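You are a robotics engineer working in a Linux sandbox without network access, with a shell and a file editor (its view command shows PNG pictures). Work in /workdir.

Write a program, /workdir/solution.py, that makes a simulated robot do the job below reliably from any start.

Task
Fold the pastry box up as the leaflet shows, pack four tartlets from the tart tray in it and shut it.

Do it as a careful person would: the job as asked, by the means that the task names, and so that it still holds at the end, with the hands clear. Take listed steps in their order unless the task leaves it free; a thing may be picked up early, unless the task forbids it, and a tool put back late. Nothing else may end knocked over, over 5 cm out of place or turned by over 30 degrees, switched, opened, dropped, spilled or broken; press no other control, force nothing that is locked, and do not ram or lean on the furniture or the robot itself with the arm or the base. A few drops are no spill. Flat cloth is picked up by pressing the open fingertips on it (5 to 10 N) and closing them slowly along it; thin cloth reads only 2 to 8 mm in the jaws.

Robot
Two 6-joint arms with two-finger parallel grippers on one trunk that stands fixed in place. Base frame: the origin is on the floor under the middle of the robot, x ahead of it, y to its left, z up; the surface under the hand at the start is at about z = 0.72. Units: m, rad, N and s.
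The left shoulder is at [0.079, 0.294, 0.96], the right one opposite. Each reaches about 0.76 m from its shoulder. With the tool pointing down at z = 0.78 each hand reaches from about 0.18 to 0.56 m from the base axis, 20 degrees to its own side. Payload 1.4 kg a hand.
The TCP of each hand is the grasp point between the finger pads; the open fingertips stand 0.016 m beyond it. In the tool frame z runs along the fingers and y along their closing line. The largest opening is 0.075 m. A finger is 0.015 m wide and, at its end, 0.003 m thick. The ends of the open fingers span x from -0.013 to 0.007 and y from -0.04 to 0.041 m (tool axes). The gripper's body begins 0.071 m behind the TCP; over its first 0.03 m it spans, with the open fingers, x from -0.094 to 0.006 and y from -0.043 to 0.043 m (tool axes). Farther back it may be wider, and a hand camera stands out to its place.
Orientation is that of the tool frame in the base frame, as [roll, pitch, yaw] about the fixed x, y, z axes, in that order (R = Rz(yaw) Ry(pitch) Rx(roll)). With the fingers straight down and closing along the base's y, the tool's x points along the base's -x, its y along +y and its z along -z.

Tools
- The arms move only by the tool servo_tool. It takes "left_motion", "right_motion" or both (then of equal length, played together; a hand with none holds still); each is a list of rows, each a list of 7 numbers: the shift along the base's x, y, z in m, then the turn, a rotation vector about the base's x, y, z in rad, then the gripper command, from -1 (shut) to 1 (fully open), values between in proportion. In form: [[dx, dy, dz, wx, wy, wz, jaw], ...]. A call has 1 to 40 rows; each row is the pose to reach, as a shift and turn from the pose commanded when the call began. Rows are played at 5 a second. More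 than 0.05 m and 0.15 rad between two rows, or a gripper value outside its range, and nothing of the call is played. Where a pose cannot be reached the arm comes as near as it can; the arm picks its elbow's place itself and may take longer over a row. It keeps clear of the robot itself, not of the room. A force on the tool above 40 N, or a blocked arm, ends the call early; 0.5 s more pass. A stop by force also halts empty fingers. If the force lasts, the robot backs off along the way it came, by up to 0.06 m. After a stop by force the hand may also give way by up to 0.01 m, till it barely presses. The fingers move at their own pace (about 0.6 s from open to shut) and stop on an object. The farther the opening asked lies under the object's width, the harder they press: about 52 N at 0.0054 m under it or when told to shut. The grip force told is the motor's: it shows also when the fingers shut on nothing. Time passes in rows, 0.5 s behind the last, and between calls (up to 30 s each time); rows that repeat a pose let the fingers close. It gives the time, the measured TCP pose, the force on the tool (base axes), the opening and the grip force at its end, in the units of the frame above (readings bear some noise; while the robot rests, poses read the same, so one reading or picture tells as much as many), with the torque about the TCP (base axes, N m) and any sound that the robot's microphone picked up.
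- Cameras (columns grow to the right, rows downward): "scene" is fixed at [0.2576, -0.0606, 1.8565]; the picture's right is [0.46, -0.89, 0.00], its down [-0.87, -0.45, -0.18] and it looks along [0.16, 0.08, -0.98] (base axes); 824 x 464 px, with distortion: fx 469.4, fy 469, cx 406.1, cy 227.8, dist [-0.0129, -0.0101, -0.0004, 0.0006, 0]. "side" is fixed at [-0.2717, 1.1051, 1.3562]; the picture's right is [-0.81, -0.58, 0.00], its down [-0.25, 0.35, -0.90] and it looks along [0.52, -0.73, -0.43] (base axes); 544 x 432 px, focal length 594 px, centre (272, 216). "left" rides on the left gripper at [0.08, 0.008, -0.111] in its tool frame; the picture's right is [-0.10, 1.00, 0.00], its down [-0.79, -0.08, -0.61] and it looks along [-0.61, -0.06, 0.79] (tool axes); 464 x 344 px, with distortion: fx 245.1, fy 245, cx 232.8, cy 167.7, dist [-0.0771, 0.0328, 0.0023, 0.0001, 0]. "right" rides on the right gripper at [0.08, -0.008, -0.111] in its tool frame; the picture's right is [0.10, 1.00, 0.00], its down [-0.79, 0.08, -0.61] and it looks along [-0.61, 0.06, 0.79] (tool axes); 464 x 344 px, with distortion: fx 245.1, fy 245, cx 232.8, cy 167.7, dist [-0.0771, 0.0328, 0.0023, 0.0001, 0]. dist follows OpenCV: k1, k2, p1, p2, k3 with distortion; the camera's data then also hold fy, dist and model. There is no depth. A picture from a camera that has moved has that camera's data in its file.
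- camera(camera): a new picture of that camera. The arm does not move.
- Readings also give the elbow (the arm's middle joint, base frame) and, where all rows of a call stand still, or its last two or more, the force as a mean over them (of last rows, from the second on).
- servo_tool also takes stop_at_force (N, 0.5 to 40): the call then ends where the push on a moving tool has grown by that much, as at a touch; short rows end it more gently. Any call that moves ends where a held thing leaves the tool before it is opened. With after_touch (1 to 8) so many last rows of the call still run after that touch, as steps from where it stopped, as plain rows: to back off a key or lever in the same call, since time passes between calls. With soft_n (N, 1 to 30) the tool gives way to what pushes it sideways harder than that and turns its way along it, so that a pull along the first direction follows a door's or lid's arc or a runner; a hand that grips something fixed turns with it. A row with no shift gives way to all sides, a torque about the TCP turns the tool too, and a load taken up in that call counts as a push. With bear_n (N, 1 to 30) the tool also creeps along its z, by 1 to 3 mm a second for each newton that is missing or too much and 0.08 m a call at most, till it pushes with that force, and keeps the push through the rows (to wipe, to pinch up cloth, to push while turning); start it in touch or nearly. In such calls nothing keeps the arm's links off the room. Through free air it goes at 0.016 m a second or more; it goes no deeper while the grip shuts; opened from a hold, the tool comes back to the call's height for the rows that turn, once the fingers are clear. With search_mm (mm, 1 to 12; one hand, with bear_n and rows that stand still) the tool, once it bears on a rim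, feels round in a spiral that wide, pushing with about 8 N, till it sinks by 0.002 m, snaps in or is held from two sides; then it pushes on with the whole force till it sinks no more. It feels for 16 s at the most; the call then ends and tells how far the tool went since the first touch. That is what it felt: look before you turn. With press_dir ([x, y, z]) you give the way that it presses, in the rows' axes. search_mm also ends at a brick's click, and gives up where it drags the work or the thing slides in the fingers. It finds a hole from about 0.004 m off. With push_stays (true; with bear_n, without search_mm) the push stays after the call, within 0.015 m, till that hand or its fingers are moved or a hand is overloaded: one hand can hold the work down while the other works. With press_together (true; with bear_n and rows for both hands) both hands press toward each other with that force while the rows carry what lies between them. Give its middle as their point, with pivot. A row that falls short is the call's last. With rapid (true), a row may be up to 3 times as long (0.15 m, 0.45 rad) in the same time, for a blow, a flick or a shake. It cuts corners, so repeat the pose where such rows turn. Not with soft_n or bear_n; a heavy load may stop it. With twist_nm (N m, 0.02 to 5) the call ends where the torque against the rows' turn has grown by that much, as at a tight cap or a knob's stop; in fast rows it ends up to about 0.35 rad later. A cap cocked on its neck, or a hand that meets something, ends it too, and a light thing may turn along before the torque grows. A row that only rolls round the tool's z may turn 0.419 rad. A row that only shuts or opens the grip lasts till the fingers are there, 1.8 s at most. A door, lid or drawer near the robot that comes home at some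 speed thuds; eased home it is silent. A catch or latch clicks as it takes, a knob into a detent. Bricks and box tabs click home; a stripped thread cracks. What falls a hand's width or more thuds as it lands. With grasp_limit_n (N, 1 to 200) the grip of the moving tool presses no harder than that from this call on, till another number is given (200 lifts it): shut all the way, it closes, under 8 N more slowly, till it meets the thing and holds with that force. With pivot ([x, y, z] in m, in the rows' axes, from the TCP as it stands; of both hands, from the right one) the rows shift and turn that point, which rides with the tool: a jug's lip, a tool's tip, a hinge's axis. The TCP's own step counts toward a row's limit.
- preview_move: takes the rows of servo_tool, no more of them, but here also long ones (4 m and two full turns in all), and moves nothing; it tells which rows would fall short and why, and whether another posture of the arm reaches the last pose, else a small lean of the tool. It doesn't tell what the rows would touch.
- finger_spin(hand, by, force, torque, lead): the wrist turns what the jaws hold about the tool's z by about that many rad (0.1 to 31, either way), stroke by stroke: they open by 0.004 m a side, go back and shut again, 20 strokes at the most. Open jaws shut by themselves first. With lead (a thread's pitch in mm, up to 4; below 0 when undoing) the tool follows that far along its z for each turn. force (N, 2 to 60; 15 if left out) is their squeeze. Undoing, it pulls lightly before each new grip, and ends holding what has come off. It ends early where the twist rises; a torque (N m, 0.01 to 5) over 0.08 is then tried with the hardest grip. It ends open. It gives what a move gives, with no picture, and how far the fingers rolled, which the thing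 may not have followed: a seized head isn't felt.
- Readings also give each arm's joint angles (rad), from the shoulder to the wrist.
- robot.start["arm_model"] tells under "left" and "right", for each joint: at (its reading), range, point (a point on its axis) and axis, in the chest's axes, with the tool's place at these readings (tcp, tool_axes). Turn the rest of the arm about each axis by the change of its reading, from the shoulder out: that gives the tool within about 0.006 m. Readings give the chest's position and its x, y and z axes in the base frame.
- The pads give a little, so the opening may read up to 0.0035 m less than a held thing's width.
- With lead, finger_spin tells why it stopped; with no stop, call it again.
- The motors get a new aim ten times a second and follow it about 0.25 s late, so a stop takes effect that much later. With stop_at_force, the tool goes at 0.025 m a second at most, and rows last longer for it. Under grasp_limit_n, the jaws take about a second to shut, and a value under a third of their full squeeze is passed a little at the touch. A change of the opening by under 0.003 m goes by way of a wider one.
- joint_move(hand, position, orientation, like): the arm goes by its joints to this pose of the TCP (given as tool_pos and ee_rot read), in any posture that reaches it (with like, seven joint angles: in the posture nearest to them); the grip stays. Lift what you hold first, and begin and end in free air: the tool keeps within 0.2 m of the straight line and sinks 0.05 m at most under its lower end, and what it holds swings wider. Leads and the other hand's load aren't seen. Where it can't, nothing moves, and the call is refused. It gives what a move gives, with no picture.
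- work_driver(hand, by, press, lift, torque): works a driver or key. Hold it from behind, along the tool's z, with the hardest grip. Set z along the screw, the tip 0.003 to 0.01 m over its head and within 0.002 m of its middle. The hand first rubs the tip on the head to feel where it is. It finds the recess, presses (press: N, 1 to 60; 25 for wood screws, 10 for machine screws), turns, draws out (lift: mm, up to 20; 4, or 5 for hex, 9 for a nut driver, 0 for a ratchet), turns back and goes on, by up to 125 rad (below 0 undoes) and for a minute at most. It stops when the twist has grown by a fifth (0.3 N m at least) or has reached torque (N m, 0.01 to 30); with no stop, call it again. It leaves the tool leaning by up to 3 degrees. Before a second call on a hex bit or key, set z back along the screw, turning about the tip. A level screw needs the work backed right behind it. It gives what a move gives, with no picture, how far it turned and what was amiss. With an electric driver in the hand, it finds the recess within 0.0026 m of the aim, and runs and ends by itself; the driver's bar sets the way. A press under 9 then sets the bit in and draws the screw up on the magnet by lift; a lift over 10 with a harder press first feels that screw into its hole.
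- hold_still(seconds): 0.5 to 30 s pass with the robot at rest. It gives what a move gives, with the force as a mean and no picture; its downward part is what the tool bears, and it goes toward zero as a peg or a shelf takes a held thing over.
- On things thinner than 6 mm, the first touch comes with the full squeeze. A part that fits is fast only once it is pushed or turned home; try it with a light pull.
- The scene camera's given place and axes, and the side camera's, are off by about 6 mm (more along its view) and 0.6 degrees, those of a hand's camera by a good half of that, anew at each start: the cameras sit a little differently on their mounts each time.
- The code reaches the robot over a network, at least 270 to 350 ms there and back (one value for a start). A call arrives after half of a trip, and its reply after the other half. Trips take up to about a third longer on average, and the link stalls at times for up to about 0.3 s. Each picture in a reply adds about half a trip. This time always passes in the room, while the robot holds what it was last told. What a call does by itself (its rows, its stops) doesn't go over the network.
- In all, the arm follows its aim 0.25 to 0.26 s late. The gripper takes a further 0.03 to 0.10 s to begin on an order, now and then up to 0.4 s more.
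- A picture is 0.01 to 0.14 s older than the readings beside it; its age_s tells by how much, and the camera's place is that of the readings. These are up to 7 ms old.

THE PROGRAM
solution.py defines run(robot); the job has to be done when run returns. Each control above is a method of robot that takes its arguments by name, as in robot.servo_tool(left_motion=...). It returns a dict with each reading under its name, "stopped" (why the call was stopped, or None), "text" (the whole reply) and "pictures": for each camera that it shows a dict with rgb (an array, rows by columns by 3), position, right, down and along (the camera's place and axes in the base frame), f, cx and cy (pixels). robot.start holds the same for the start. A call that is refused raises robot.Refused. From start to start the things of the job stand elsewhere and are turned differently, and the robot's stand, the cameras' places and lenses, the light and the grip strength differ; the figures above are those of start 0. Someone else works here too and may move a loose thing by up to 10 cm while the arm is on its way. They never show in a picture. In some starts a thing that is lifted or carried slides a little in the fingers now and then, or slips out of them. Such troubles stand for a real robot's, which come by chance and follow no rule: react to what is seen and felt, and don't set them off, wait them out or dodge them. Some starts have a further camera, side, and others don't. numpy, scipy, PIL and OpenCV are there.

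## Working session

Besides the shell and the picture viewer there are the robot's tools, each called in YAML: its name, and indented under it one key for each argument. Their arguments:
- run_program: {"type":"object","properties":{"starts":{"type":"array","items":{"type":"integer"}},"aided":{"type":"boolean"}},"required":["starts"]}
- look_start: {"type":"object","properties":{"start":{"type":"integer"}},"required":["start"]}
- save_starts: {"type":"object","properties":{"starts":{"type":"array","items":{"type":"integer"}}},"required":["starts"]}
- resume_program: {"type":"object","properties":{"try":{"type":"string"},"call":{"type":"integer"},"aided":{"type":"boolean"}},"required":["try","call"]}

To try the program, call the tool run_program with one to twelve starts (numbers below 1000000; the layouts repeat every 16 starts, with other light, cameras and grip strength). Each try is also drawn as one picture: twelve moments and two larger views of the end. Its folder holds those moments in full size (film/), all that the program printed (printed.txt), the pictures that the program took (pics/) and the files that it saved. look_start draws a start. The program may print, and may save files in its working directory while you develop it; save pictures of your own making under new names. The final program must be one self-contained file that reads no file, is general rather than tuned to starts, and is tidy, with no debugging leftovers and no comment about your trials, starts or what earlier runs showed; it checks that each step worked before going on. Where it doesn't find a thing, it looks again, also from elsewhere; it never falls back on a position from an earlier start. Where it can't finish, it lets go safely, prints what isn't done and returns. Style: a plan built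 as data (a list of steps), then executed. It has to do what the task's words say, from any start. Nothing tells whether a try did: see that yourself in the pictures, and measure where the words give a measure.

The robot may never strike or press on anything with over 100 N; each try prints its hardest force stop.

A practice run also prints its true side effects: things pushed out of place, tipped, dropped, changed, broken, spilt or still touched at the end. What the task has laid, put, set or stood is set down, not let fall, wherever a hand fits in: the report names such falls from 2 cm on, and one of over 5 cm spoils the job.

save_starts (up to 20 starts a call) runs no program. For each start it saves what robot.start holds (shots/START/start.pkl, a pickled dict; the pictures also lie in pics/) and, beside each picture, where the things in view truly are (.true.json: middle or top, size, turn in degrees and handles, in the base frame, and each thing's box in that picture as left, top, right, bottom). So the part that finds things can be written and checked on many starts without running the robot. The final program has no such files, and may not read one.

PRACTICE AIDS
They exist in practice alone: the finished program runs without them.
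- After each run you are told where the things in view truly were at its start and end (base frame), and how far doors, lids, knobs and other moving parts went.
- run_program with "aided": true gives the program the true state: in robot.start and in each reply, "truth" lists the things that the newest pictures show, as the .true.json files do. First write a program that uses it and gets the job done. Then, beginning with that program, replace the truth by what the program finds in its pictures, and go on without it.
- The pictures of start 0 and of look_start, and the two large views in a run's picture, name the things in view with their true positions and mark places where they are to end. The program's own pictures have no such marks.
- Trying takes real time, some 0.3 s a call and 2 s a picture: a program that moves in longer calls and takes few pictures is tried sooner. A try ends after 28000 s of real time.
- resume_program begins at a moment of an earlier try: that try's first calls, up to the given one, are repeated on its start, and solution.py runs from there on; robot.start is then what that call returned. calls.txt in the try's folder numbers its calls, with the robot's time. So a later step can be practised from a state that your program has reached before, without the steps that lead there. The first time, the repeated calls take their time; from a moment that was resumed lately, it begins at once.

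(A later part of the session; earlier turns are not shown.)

View /workdir/runs/095_start7/film.png

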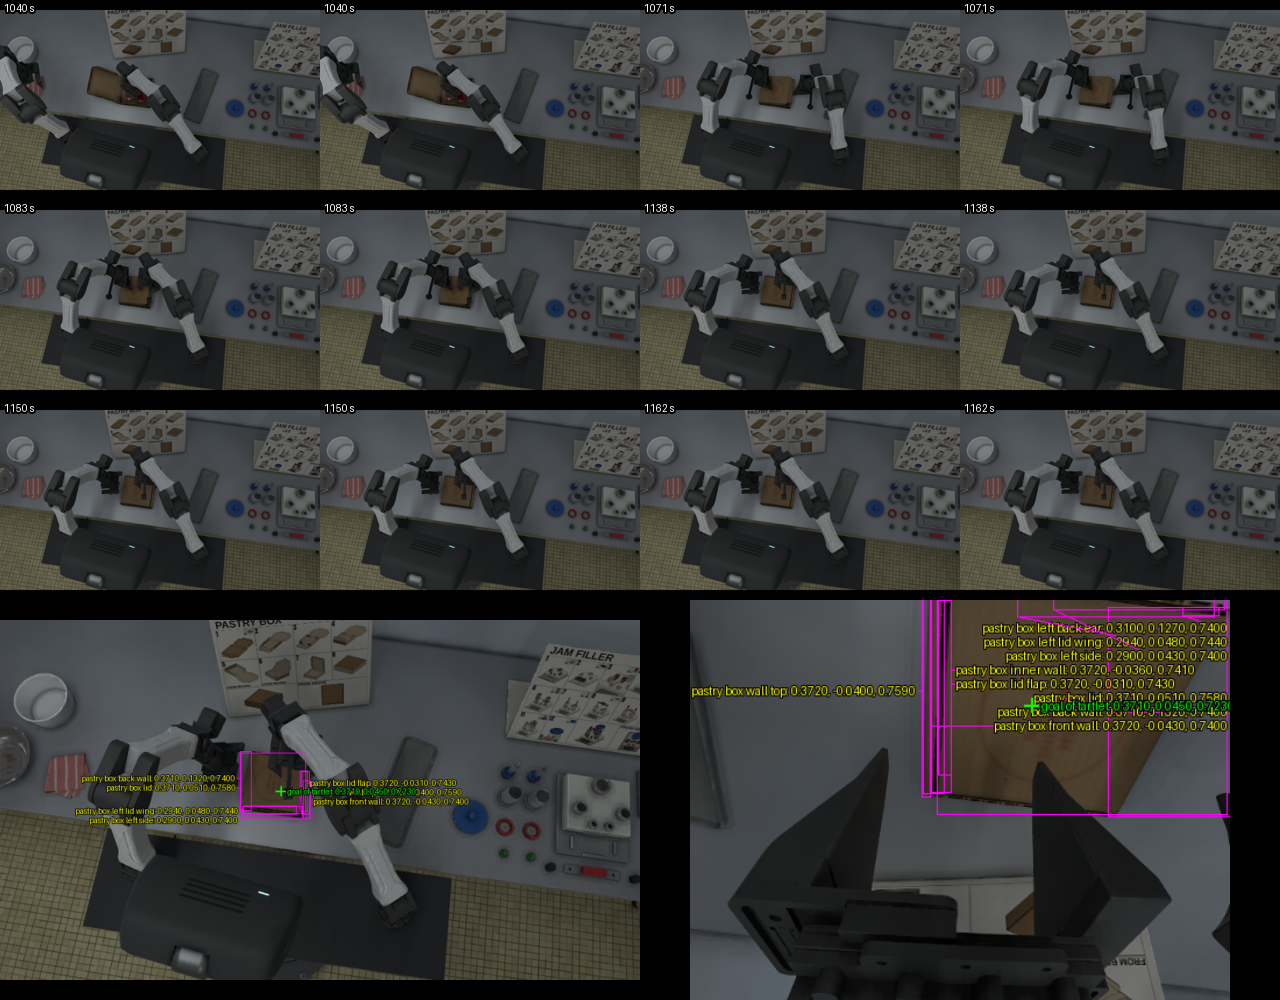

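```bash
cd /workdir && cp steps.py old/steps_v11.py && cp core.py old/core_v11.py && cat core.py
```

```text
import copy
import itertools
from collections import namedtuple

import cv2
import numpy as np
from scipy.spatial.transform import Rotation

# Lengths are in mm and angles in degrees, except in the joint model and in the robot's calls.
TABLE = 720.0
CARD = 3.0
HANDS = ("left", "right")


class Failed(Exception):
    """A step could not be done."""


# ------------------------------------------------------------------ poses (4 x 4 matrices)

def shift(x=0.0, y=0.0, z=0.0):
    T = np.eye(4)
    T[:3, 3] = x, y, z
    return T


def turn(x=0.0, y=0.0, z=0.0):
    """The turn by a rotation vector."""
    T = np.eye(4)
    T[:3, :3] = cv2.Rodrigues(np.radians([x, y, z]).astype(float))[0]
    return T


def inverse(T):
    return np.linalg.inv(T)


def apply(T, points):
    return np.asarray(points, float) @ T[:3, :3].T + T[:3, 3]


def turn_between(A, B):
    """The rotation vector that takes A's axes to B's."""
    return np.degrees(Rotation.from_matrix(B[:3, :3] @ A[:3, :3].T).as_rotvec())


def between(A, B, part):
    T = turn(*part * turn_between(A, B)) @ A
    T[:3, 3] = A[:3, 3] + part * (B[:3, 3] - A[:3, 3])
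    return T


def unit(v):
    return v / (np.linalg.norm(v, axis=-1, keepdims=True) + 1e-12)


def sin(a):
    return np.sin(np.radians(a))


def cos(a):
    return np.cos(np.radians(a))


# ------------------------------------------------------------------ the arms

JOINT_LOW = np.degrees([-2.583, -1.536, 0.035, -1.536, 0.035, -2.059])
JOINT_HIGH = np.degrees([3.019, 2.059, 3.054, 1.536, 3.107, 2.059])
STIFFNESS = np.array([80, 80, 80, 10, 10, 10.0])  # N m / rad
FLANGE = np.array([44.0, 0.0, 166.3])
UPPER_ARM, FOREARM, WRIST = 264.0, 252.2, 74.0


def shoulder(hand):
    return np.array([60.0, 300.0 if hand == "left" else -300.0, 960.0])


def joints(hand, T):
    """The joint angles for a tool pose, and how far the arm is stretched."""
    w = apply(T, -FLANGE) - shoulder(hand)
    azimuth = np.degrees(np.arctan2(w[1], w[0]))
    Q = turn(z=-azimuth) @ T
    out = np.degrees(np.arctan2(Q[0, 2], -Q[2, 2]))
    side = np.degrees(np.arcsin(np.clip(Q[1, 2], -1, 1)))
    r, v = np.hypot(w[0], w[1]) - 20 - WRIST * sin(out), w[2] + WRIST * cos(out)
    stretch = np.hypot(r, v)
    bend = np.degrees(np.arccos(np.clip(
        (stretch ** 2 - UPPER_ARM ** 2 - FOREARM ** 2) / (2 * UPPER_ARM * FOREARM), -1, 1)))
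    lift = np.degrees(np.arctan2(r, v) - np.arctan2(FOREARM * sin(bend), UPPER_ARM + FOREARM * cos(bend)))
    elbow = bend + 13.76
    M = (turn(y=-out) @ turn(x=side) @ turn(y=180)).T[:3, :3] @ Q[:3, :3]
    roll = np.degrees(np.arctan2(M[1, 0], M[0, 0]))
    return np.array([azimuth, lift, elbow, 180 - lift - elbow - out, 90 + side, roll]), stretch


def links(hand, q):
    """The frames of the upper arm, forearm, wrist, hand and tool."""
    upper = shift(*shoulder(hand)) @ turn(z=q[0]) @ shift(20) @ turn(y=q[1])
    fore = upper @ shift(z=UPPER_ARM) @ turn(y=q[2] - 90)
    wrist = fore @ shift(245, 0, 60) @ turn(y=q[3] - 90)
    palm = wrist @ shift(z=-WRIST) @ turn(x=q[4] - 90)
    return upper, fore, wrist, palm, palm @ turn(y=180) @ turn(z=q[5]) @ shift(*FLANGE)


def margin(hand, T):
    """How far a pose lies within the arm's range: below 0 it is out of reach."""
    q, stretch = joints(hand, T)
    return min((q - JOINT_LOW).min() - 2, (JOINT_HIGH - q).min() - 2, (498 - stretch) / 2)


LIMBS = [  # link, two points on it, the radius at each
    (1, (30, 0, 50), (225, 0, 62), 45, 30),
    (2, (-7, 0, 4), (69, 0, -72), 48, 35),
    (4, (-44, 0, -130), (-44, 0, -175), 32, 32),
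    (4, (-15, 0, -101), (90, 0, -126), 8, 14),
    (4, (-86, -52, -76), (-86, 52, -76), 10, 10),
    (4, (-5, -50, -85), (-5, 50, -85), 8, 8),
    (4, (-5, -22, -10), (-40, -42, -55), 8, 8),
    (4, (-5, 22, -10), (-40, 42, -55), 8, 8),
]
RADII = np.concatenate([np.linspace(*limb[3:], 5) for limb in LIMBS])


def hull(hand, T):
    """The middles of balls that fill the forearm and the hand."""
    frames = [*links(hand, joints(hand, T)[0])[:4], T]
    return np.concatenate([apply(frames[link], np.linspace(a, b, 5)) for link, a, b, _, _ in LIMBS])


def trunk_gap(balls):
    return (np.linalg.norm(np.maximum(balls[:, ::2] - [164, 876], 0), axis=1) - RADII).min()


def arm_gap(balls, others):
    return (np.linalg.norm(balls[:, None] - others, axis=2) - RADII[:, None] - RADII).min()


def pushing(hand, T, force, point):
    """The pose to command so that the soft arm, standing at T, exerts a force at a point of the tool."""
    q = joints(hand, T)[0]
    tips = [apply(links(hand, q + dq)[-1], point) for dq in np.r_[[np.zeros(6)], 0.01 * np.eye(6)]]
    torque = (tips[1:] - tips[0]) / np.radians(0.01) / 1000 @ force
    return links(hand, q + np.degrees(torque / STIFFNESS))[-1] @ inverse(links(hand, q)[-1]) @ T


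def loads(hand, q):
    """The weight's torque on the shoulder, elbow and two wrist joints, each near 1 at its largest."""
    upper, fore, wrist, palm, tool = links(hand, q)
    mass = apply(tool, [-40, 0, -110])

    def lever(frame, axis, point):
        return np.cross(point - frame[:3, 3], [0, 0, -1]) @ frame[:3, axis]
    return np.array([(0.5 * lever(upper, 1, fore[:3, 3]) + 0.5 * lever(upper, 1, mass)) / 300,
                     (0.5 * lever(fore, 1, wrist[:3, 3]) + 0.5 * lever(fore, 1, mass)) / 250,
                     lever(wrist, 1, mass) / 100, lever(palm, 0, mass) / 50])


# ------------------------------------------------------------------ the blank
# Box frame: the origin is under the middle of the bottom, y points to the lid and z up.

def mirrored(outline):
    return [(-x, y) for x, y in outline][::-1]


def symmetric(half):
    return half + mirrored(half)


SIDE = [(81.5, -83), (118.5, -83), (118.5, 83), (81.5, 83)]
FRONT_EAR = [(84.5, -83), (84.5, -130), (106, -130), (117.5, -110), (117.5, -83)]
BACK_EAR = [(84.5, 83), (117.5, 83), (117.5, 107), (106, 127), (84.5, 127)]
WING = [(76.5, 128), (88, 135), (105, 160), (105, 268), (76.5, 279)]
PANELS = {  # name: parent, a point of the crease, its axis, outline
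    "base": (None, None, None, symmetric([(81.5, -86.5), (81.5, 86.5)])),
    "RS": ("base", (81.5, 0), (0, -1), SIDE),
    "LS": ("base", (-81.5, 0), (0, 1), mirrored(SIDE)),
    "RFE": ("RS", (0, -83), (-1, 0), FRONT_EAR),
    "LFE": ("LS", (0, -83), (-1, 0), mirrored(FRONT_EAR)),
    "RBE": ("RS", (0, 83), (1, 0), BACK_EAR),
    "LBE": ("LS", (0, 83), (1, 0), mirrored(BACK_EAR)),
    "FW": ("base", (0, -86.5), (-1, 0), symmetric([(82, -123.5), (82, -86.5)])),
    "WT": ("FW", (0, -123.5), (-1, 0), symmetric([(78, -130.5), (78, -123.5)])),
    "IW": ("WT", (0, -130.5), (-1, 0), symmetric([(77, -166), (78, -130.5)])),
    "BW": ("base", (0, 86.5), (1, 0), symmetric([(81, 86.5), (81, 123.5)])),
    "LID": ("BW", (0, 123.5), (1, 0), symmetric([(76.5, 123.5), (76.5, 286)])),
    "RW": ("LID", (76.5, 0), (0, -1), WING),
    "LW": ("LID", (-76.5, 0), (0, 1), mirrored(WING)),
    "TUCK": ("LID", (0, 286), (1, 0), symmetric([(72, 286), (60, 315)])),
}
NAMES = list(PANELS)
CREASES = NAMES[1:]
OUTLINES = [np.array(PANELS[name][3], float) for name in NAMES]


def panel_frames(angles):
    """For each panel, the pose that takes its points from the flat blank to the folded one."""
    frames = [np.eye(4)]
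    for name, angle in zip(CREASES, angles):
        parent, point, axis, _ = PANELS[name]
        frames.append(frames[NAMES.index(parent)] @ shift(*point, CARD / 2) @ turn(*angle * np.array(axis))
                      @ shift(-point[0], -point[1], -CARD / 2))
    return np.array(frames)


def on_panels(frames, panel, points):
    return np.einsum("nij,nj->ni", frames[panel, :3, :3], points) + frames[panel, :3, 3]


def rim_samples():
    rows = []
    for k, outline in enumerate(OUTLINES):
        for a, b in zip(outline, np.roll(outline, -1, 0)):
            count = max(1, int(np.linalg.norm(b - a) / 4))
            rows += [[k, *(a + (b - a) * (i + 0.5) / count), 0, *unit(b - a), 0] for i in range(count)]
    rows = np.array(rows)
    return rows[:, 0].astype(int), rows[:, 1:4], rows[:, 4:7]


RIM_PANEL, RIM_POINT, RIM_ALONG = rim_samples()
RIM_OUT = np.cross(RIM_ALONG, [0, 0, 1])
FACE_POINT = 0.7 * RIM_POINT + 0.3 * np.array([[*o.mean(0), 0] for o in OUTLINES])[RIM_PANEL]


def beyond(outline, points):
    """How far points lie outside a convex outline: below 0 they are within it."""
    out = unit(np.roll(outline, -1, 0) - outline)[:, ::-1] * [1, -1]
    return (points[..., :2] @ out.T - (outline * out).sum(1)).max(-1)


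def card_gap(frames, points, names=NAMES):
    """About how far each point is from the nearest of some panels."""
    gaps = []
    for k in map(NAMES.index, names):
        local = apply(inverse(frames[k]), points)
        gaps.append(np.maximum(beyond(OUTLINES[k], local), abs(local[:, 2] - CARD / 2) - CARD / 2))
    return np.min(gaps, 0)


def first_hit(frames, eye, rays):
    """The distance at which each ray meets the card, and the panel that it meets (-1: none)."""
    nearest, which = np.full(len(rays), np.inf), np.full(len(rays), -1)
    for k, outline in enumerate(OUTLINES):
        e, v = apply(inverse(frames[k]), eye), rays @ frames[k, :3, :3]
        sides = np.roll(outline, -1, 0) - outline
        for z in (0, CARD):
            s = (z - e[2]) / np.where(abs(v[:, 2]) < 1e-9, 1e-9, v[:, 2])
            q = (e[:2] + s[:, None] * v[:, :2])[:, None] - outline
            hit = (q[..., 1] * sides[:, 0] >= q[..., 0] * sides[:, 1]).all(1) & (s > 0) & (s < nearest)
            nearest[hit], which[hit] = s[hit], k
    return nearest, which


# ------------------------------------------------------------------ pictures

class View:
    """A picture with its camera's data, and the tool's read pose if a hand carries the camera."""

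    def __init__(self, camera, picture, tool=None):
        self.camera, self.tool, self.rgb = camera, tool, picture["rgb"]
        self.size = np.array(self.rgb.shape[1::-1])
        self.focal = np.array([picture["f"], picture.get("fy", picture["f"])])
        self.centre = np.array([picture["cx"], picture["cy"]])
        self.dist = np.array(picture.get("dist", np.zeros(5)), float)
        self.pose = shift(*1000 * np.array(picture["position"]))
        u, _, vt = np.linalg.svd(np.array([picture["right"], picture["down"], picture["along"]]).T)
        self.pose[:3, :3] = u @ vt
        self.smooth = cv2.GaussianBlur(self.rgb.astype(np.float32), (0, 0), 0.7)
        log = np.log(self.smooth + 4)
        self.red, self.yellow = log[..., 0] - log[..., 1], log[..., 1] - log[..., 2]

    def pixels(self, points):
        """Where points, given in the camera's axes, show in the picture."""
        x, y = np.moveaxis(points[..., :2] / np.maximum(points[..., 2:], 1), -1, 0)
        k1, k2, p1, p2, k3 = self.dist
        r = np.minimum(x * x + y * y, 2.0)
        g = 1 + k1 * r + k2 * r ** 2 + k3 * r ** 3
        return np.stack([x * g + 2 * p1 * x * y + p2 * (r + 2 * x * x),
                         y * g + 2 * p2 * x * y + p1 * (r + 2 * y * y)], -1) * self.focal + self.centre

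    def shows(self, points, border=4):
        uv = self.pixels(points)
        return (uv > border).all(-1) & (uv < self.size - 1 - border).all(-1) & (points[..., 2] > 20)


def sample(image, uv):
    uv = uv.astype(np.float32)
    return cv2.remap(image, uv[..., 0], uv[..., 1], cv2.INTER_LINEAR, borderValue=0)


def card_map(view, frames):
    """+1 on card, -1 on the background, 0 where a dark hand hides it; frames are in the camera's axes."""
    points = on_panels(frames, RIM_PANEL, FACE_POINT)
    u, v = view.pixels(points[view.shows(points)]).round().astype(int).T
    red, warm, green = view.red, view.red + view.yellow, view.smooth[..., 1]
    seed = (warm[v, u] > 0.25) & (red[v, u] > 0.04) & (green[v, u] > 20)
    if seed.sum() < 10:
        return np.zeros_like(red)
    red0, warm0, green0 = (np.median(m[v[seed], u[seed]]) for m in (red, warm, green))
    card = np.clip(np.minimum.reduce([(red - red0 + 0.09) / 0.05, (warm - warm0 + 0.24) / 0.12,
                                      (red0 + 0.25 - red) / 0.07]), -1, 1)
    dark = np.clip((0.72 * green0 - green) / (0.12 * green0), 0, 1)
    return np.where(card < 0, card * (1 - dark), card).astype(np.float32)


def silhouette(view, frames):
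    """The card's outline against the background: panels, points on them, pixels and outward normals."""
    eye = np.array([inverse(F)[:3, 3] for F in frames])[RIM_PANEL]
    points = RIM_POINT.copy()
    points[:, 2] = np.where((((eye - points) * RIM_OUT).sum(1) > 0) == (eye[:, 2] > CARD / 2), 0, CARD)
    X = on_panels(frames, RIM_PANEL, points)
    along, out = (on_panels(frames, RIM_PANEL, points + d) - X for d in (RIM_ALONG, RIM_OUT))
    side = unit(np.cross(X, along))
    side *= np.sign((side * out).sum(1))[:, None]
    uv = view.pixels(X)
    normal = unit(view.pixels(X + 0.1 * along) - uv)[:, ::-1] * [1, -1]
    normal *= np.sign(((view.pixels(X + 0.1 * side) - uv) * normal).sum(1))[:, None]
    keep = np.flatnonzero(view.shows(X))
    for gap in (1.5, 4):
        keep = keep[first_hit(frames, np.zeros(3), unit(X[keep]) + side[keep] * gap / view.focal[0])[1] < 0]
    return RIM_PANEL[keep], points[keep], uv[keep], normal[keep]


def find_edges(card, uv, normal, reach):
    """The step from card to background along each normal: its pixel, whether found, whether in view."""
    steps = np.arange(-reach - 4, reach + 4.1, 0.5)
    profile = sample(card, uv[:, None] + steps[:, None] * normal[:, None])
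    total = np.c_[np.zeros(len(uv)), np.cumsum(profile, 1)]
    j = np.arange(8, len(steps) - 8)
    inner, outer = (total[:, j] - total[:, j - 8]) / 8, (total[:, j + 9] - total[:, j + 1]) / 8
    best = np.arange(len(uv)), (inner - outer - 0.3 * (steps[j] / reach) ** 2).argmax(1)
    return (uv + steps[j][best[1]][:, None] * normal, (inner[best] > 0.3) & (outer[best] < -0.3),
            abs(profile).mean(1) > 0.6)


def coarse_shift(view, card, frames, reach=80):
    """The shift in the picture that best lays the model over the card map."""
    step = 4
    u, v = np.meshgrid(*(np.arange(-reach, n + reach, step) for n in view.size))
    rays = np.c_[(np.c_[u.ravel(), v.ravel()] - view.centre) / view.focal, np.ones(u.size)]
    inside = (first_hit(frames, np.zeros(3), rays)[1] >= 0).reshape(u.shape).astype(np.float32)
    model = 2 * inside - cv2.dilate(inside, np.ones((15, 15)))
    score = cv2.matchTemplate(model, np.ascontiguousarray(card[::step, ::step]), cv2.TM_CCORR)
    return reach - step * np.array(cv2.minMaxLoc(score)[3])


def find_fingertip(view, uv, half=16, zoom=4):
    """The pixel of a dark fingertip near uv, or None if it doesn't stand out."""
    u, v = np.round(uv).astype(int)
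    grey = cv2.GaussianBlur(view.rgb[v - half:v + half, u - half:u + half].astype(np.float32).mean(2), (0, 0), 0.5)
    grey = cv2.resize(grey, None, fx=zoom, fy=zoom, interpolation=cv2.INTER_CUBIC)
    dark, light = np.percentile(grey[-6 * zoom:], 10), np.percentile(grey[:half * zoom], 40)
    if light <= 1.6 * dark or np.percentile(grey[:4 * zoom], 3) < (dark + light) / 2:
        return None
    labels = cv2.connectedComponents((grey < (dark + light) / 2).astype(np.uint8))[1]
    y, x = np.nonzero(labels == np.bincount(labels[-1], minlength=2)[1:].argmax() + 1)
    top = y < y.min() + 2.5 * zoom
    return (np.array([x[top].mean(), y[top].mean()]) + 0.5) / zoom - 0.5 + [u - half, v - half]


def from_above(view, eye, height, step):
    """A grid over the bench at a height, the pixels where it shows, and whether it shows."""
    grid = np.stack(np.meshgrid(np.arange(100, 850, step), np.arange(-650, 700, step), indexing="ij"), -1)
    points = apply(inverse(eye), np.dstack([grid, np.full(grid.shape[:2], TABLE + height)]))
    return grid, view.pixels(points), view.shows(points, 1)


def find_tartlets(view, eye, step=1.5):
    """The middles of the round red fillings that lie in a yellow crust."""
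    grid, uv, shown = from_above(view, eye, 20, step)
    red = ((sample(view.red, uv) > 0.75) & shown).astype(np.uint8)
    crust = sample(view.yellow, uv) - np.median(view.yellow) > 0.3
    found = []
    for blob in cv2.findContours(cv2.morphologyEx(red, cv2.MORPH_CLOSE, np.ones((3, 3))), cv2.RETR_EXTERNAL, cv2.CHAIN_APPROX_NONE)[0]:
        (v, u), radius = cv2.minEnclosingCircle(blob)
        if 15 < radius * step < 28:
            middle = grid[0, 0] + step * np.array([u, v])
            off = np.linalg.norm(grid - middle, axis=2)
            if red[off < 8].mean() > 0.5 and red[off < radius * step].mean() > 0.6 and crust[abs(off - radius * step - 2) < 2].mean() > 0.12:
                found.append(middle)
    return found


# ------------------------------------------------------------------ what is known

class Belief:
    """A Kalman filter over the errors of arms and cameras, the box's pose and its creases' angles."""

    PARTS = {  # name: mean, standard deviation
        **{hand + " joints": ([0] * 6, [2, 1.5, 2, 2.5, 2, 2.5]) for hand in HANDS},
        **{hand + " sag": ([0.9, 1.5, 0.5, 0.3], [0.8, 0.8, 0.6, 0.5]) for hand in HANDS},
        **{hand: ([0] * 6, [2.5] * 3 + [0.35] * 3) for hand in HANDS},
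        "scene": ([0] * 6, [6, 6, 9] + [0.6] * 3),
        "play": ([0] * 6, [0.15, 0.1, 0.1, 0.2, 0.3, 0.3]),
        "box": ([0] * 3, [8, 8, 3]),
        **{name: ([0], [0.2]) for name in CREASES},
    }

    def __init__(self):
        ends = np.cumsum([len(mean) for mean, _ in self.PARTS.values()])
        self.at = {name: np.arange(end - len(part[0]), end) for (name, part), end in zip(self.PARTS.items(), ends)}
        self.x = np.concatenate([mean for mean, _ in self.PARTS.values()]).astype(float)
        self.cov = np.diag(np.concatenate([spread for _, spread in self.PARTS.values()]) ** 2)

    def __getitem__(self, name):
        return self.x[self.at[name]].squeeze()[()]

    def spread(self, name):
        return np.sqrt(np.diag(self.cov)[self.at[name]]).squeeze()[()]

    def expect(self, name, value, spread):
        """Replace what is known of a part."""
        i = self.at[name]
        self.x[i], self.cov[i], self.cov[:, i] = value, 0, 0
        self.cov[i, i] = np.square(spread)

    def loosen(self, name, spread):
        self.cov[self.at[name], self.at[name]] += np.square(spread)

    def box(self):
        x, y, yaw = self["box"]
        return shift(x, y, TABLE) @ turn(z=yaw)

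    def panels(self):
        return self.box() @ panel_frames(self.x[-len(CREASES):])

    def true(self, hand, read):
        """Where a tool truly is that reads this pose."""
        q = joints(hand, read)[0]
        error = self[hand + " joints"] + self["play"] + np.r_[0, self[hand + " sag"] * loads(hand, q), 0]
        return links(hand, q + error)[-1] @ inverse(links(hand, q)[-1]) @ read

    def read(self, hand, true):
        """What a tool reads that truly is at this pose."""
        read = true
        for _ in range(4):
            read = read @ inverse(self.true(hand, read)) @ true
        return read

    def mount(self, view):
        """The camera's pose on its tool or, for a fixed one, in the room."""
        error = self[view.camera]
        pose = view.pose if view.tool is None else inverse(view.tool) @ view.pose
        return pose @ shift(*error[:3]) @ turn(*error[3:])

    def eye(self, view):
        return self.mount(view) if view.tool is None else self.true(view.camera, view.tool) @ self.mount(view)

    def correct(self, prior, names, residuals, noise, scale):
        """One step of an iterated, robust update from the prior state; returns the covariance after it."""
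        index = np.concatenate([self.at[name] for name in names])
        e, slopes = residuals(), []
        for i in index:
            self.x[i] += 0.01
            slopes.append((residuals() - e) / 0.01)
            self.x[i] -= 0.01
        J = np.array(slopes).T
        weighted = J.T / (1 + (e / scale) ** 2) ** 2 / noise ** 2
        gain = self.cov[:, index] @ np.linalg.inv(np.eye(len(index)) + weighted @ J @ self.cov[np.ix_(index, index)])
        self.x = prior - gain @ weighted @ (e - J @ (self.x - prior)[index])
        return self.cov - gain @ weighted @ J @ self.cov[index]

    def see_fingers(self, view, opening):
        """Learn from the fingertips in a hand's picture how its camera sits."""
        tips = np.array([[5, side * (opening / 2 + 2.4), 16] for side in (-1, 1)])

        def pixels():
            return view.pixels(apply(inverse(self.mount(view)), tips))
        found = [find_fingertip(view, uv) for uv in pixels()]
        if any(uv is None for uv in found):
            return False
        prior = self.x.copy()
        for _ in range(2):
            cov = self.correct(prior, [view.camera], lambda: (pixels() - found).ravel(), 1.2, 15)
        self.cov = cov
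        return True

    def see_box(self, view, wide=False):
        """Fit the card's outline to a picture. Returns the share of it that fits; a poor fit is dropped."""
        prior, names = self.x.copy(), [view.camera, "box"] + CREASES
        if view.tool is not None:
            names += [view.camera + " joints", view.camera + " sag", "play"]

        def frames():
            return inverse(self.eye(view)) @ self.panels()
        card, share = card_map(view, frames()), 0.0
        if wide:
            panel, points, uv, _ = silhouette(view, frames())
            aim = uv + coarse_shift(view, card, frames())
            for _ in range(2 if len(uv) else 0):
                self.correct(prior, names, lambda: (view.pixels(on_panels(frames(), panel, points)) - aim).ravel(), 30, 99)
        for reach in (30, 20, 20, 12, 8, 5, 3) if wide else (20, 12, 8, 5, 3):
            panel, points, uv, normal = silhouette(view, frames())
            if len(uv) < 15:
                break
            edge, found, in_view = find_edges(card, uv, normal, reach)
            if found.sum() < 15:
                break

            def residuals():
                return ((view.pixels(on_panels(frames(), panel, points)) - edge) * normal).sum(1)[found]
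            for _ in range(2):
                cov = self.correct(prior, names, residuals, max(2.0, 0.4 * reach), max(1.2, 0.3 * reach))
        else:
            share = (abs(residuals()) < 1.5).sum() / max((in_view | found).sum(), 25)
        self.debug = dict(play=self["play"].copy(), n=len(uv), found=int(found.sum()) if len(uv) >= 15 else 0, eye=self.eye(view))
        if share < 0.5:
            self.x = prior
        else:
            self.cov = cov
            self.expect("play", *self.PARTS["play"])
            if view.tool is not None:
                self.loosen(view.camera + " joints", 0.06)
        return share


# ------------------------------------------------------------------ driving the robot

def finger(side, opening, x=0.0):
    """The end of a finger's inner face in the tool frame; side is the sign of its y."""
    return np.array([x, side * opening / 2, 16.0])


def finger_points(side, opening):
    """Points on a finger's faces in the tool frame, from its end up."""
    return np.array([(x, side * (opening / 2 + y), 16 - h) for h in np.arange(0, 70, 2.0)
                     for y in (0, 3 + 0.36 * h) for x in np.linspace(6, -9 - 0.75 * h, 4)])


def tool(at, heading, roll=0.0, pitch=0.0, point=finger(0, 0)):
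    """The tool pose that puts one of its points at a place.

    The camera's side faces the heading; the top leans by roll to the tool's +y and by pitch to the camera's side.
    """
    return shift(*at) @ turn(z=heading) @ turn(x=roll) @ turn(y=pitch) @ turn(x=180) @ shift(*-point)


# A leg of a path ends at a pose, with an opening (None: as before) and a force exerted at a tool point.
Leg = namedtuple("Leg", "pose jaw push point", defaults=(None, (0, 0, 0), (0, 0, 16)))


class Cell:
    """The robot and what is known of the room. Poses are true ones, in the box frame."""

    def __init__(self, robot):
        self.robot, self.reply, self.belief = robot, robot.start, Belief()
        self.aim = {hand: self.reading(hand) for hand in HANDS}
        self.mounts = {hand: inverse(self.aim[hand]) @ View(hand, robot.start["pictures"][hand]).pose
                       for hand in HANDS if hand in robot.start["pictures"]}
        self.trim = {hand: np.zeros(6) for hand in HANDS}
        self.goal = {hand: None for hand in HANDS}
        self.jaw = {hand: min(75.0, self.opening(hand)) for hand in HANDS}

    def reading(self, hand):
        T = shift(*1000 * np.array(self.reply[hand + "_tool_pos"]))
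        T[:3, :3] = Rotation.from_euler("xyz", self.reply[hand + "_ee_rot"]).as_matrix()
        return T

    def opening(self, hand):
        return 1000 * self.reply[hand + "_gripper_width"]

    def force(self, hand):
        return np.array(self.reply[hand + "_contact_force"]) @ self.belief.box()[:3, :3]

    def pose(self, hand):
        return inverse(self.belief.box()) @ self.belief.true(hand, self.reading(hand))

    def command(self, hand, leg):
        box = self.belief.box()
        read = pushing(hand, self.belief.read(hand, box @ leg.pose), box[:3, :3] @ leg.push, leg.point)
        T = turn(*self.trim[hand][3:]) @ read
        T[:3, 3] = read[:3, 3] + self.trim[hand][:3]
        return T

    def move(self, speed=150, **paths):
        """Play the hands' paths together, leg by leg. Returns whether they ran to their ends."""
        options = {key: paths.pop(key) for key in list(paths) if key not in HANDS}
        rows = {hand: [] for hand in paths}
        last = {hand: (self.aim[hand], self.jaw[hand]) for hand in paths}
        for i in range(max(map(len, paths.values()))):
            ends = {}
            for hand, path in paths.items():
                leg = path[min(i, len(path) - 1)]
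                leg = self.goal[hand] = Leg(*leg) if isinstance(leg, tuple) else Leg(leg)
                ends[hand] = self.command(hand, leg), last[hand][1] if leg.jaw is None else leg.jaw
            count = 1 + int(max(max(np.linalg.norm((ends[h][0] - last[h][0])[:3, 3]) * 5 / speed,
                                    np.linalg.norm(turn_between(last[h][0], ends[h][0])) / min(8, 2 + speed / 12))
                                for h in paths))
            for hand in paths:
                (A, a), (B, b) = last[hand], ends[hand]
                rows[hand] += [(between(A, B, k / count), a + (b - a) * k / count) for k in range(1, count + 1)]
            last = ends
        for first in range(0, len(rows[hand]), 40):
            if not self.play({hand: rows[hand][first:first + 40] for hand in rows}, options):
                return False
        return True

    def play(self, rows, options):
        motions = {hand + "_motion": [[*map(float, (T - self.aim[hand])[:3, 3] / 1000),
                                       *map(float, np.radians(turn_between(self.aim[hand], T))),
                                       float(np.clip(jaw / 37.5 - 1, -1, 1))] for T, jaw in rows[hand]]
                   for hand in rows}
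        self.reply = self.robot.servo_tool(**motions, **options)
        done = not self.reply["stopped"] and "out of reach" not in self.reply["text"]
        for hand in rows:
            self.aim[hand], self.jaw[hand] = rows[hand][-1]
        for hand in () if done else HANDS if self.reply["stopped"] else rows:
            self.aim[hand], self.trim[hand] = self.reading(hand), np.zeros(6)
        return done

    def lag(self, hand):
        """How far the tool falls short of its goal: shift and turn in the room's axes."""
        want, has = self.belief.read(hand, self.belief.box() @ self.goal[hand].pose), self.reading(hand)
        return np.r_[(want - has)[:3, 3], turn_between(has, want)]

    def settle(self, *hands, within=1.2, limit=12):
        """Trim the commands of hands in free air till they are at their goals."""
        for _ in range(3):
            off = [h for h in hands if np.linalg.norm(self.lag(h)[:3]) > within or np.linalg.norm(self.lag(h)[3:]) > 1.5]
            if not off:
                return
            for hand in off:
                self.trim[hand] = np.clip(self.trim[hand] + self.lag(hand), -limit, limit)
            self.move(**{hand: [self.goal[hand]] for hand in off})

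    def view(self, camera):
        """A new picture; it is taken again if the hand was still on its way."""
        for again in (True, False):
            self.reply = {**self.reply, **self.robot.camera(camera=camera)}
            view = View(camera, self.reply["pictures"][camera])
            if camera in HANDS:
                view.tool = view.pose @ inverse(self.mounts[camera])
                self.drift = np.linalg.norm((view.tool - self.reading(camera))[:3, 3])  # DEV
            if view.tool is None or not again or np.linalg.norm((view.tool - self.reading(camera))[:3, 3]) < 4:
                return view
            self.reply = self.robot.hold_still(seconds=0.5)
```

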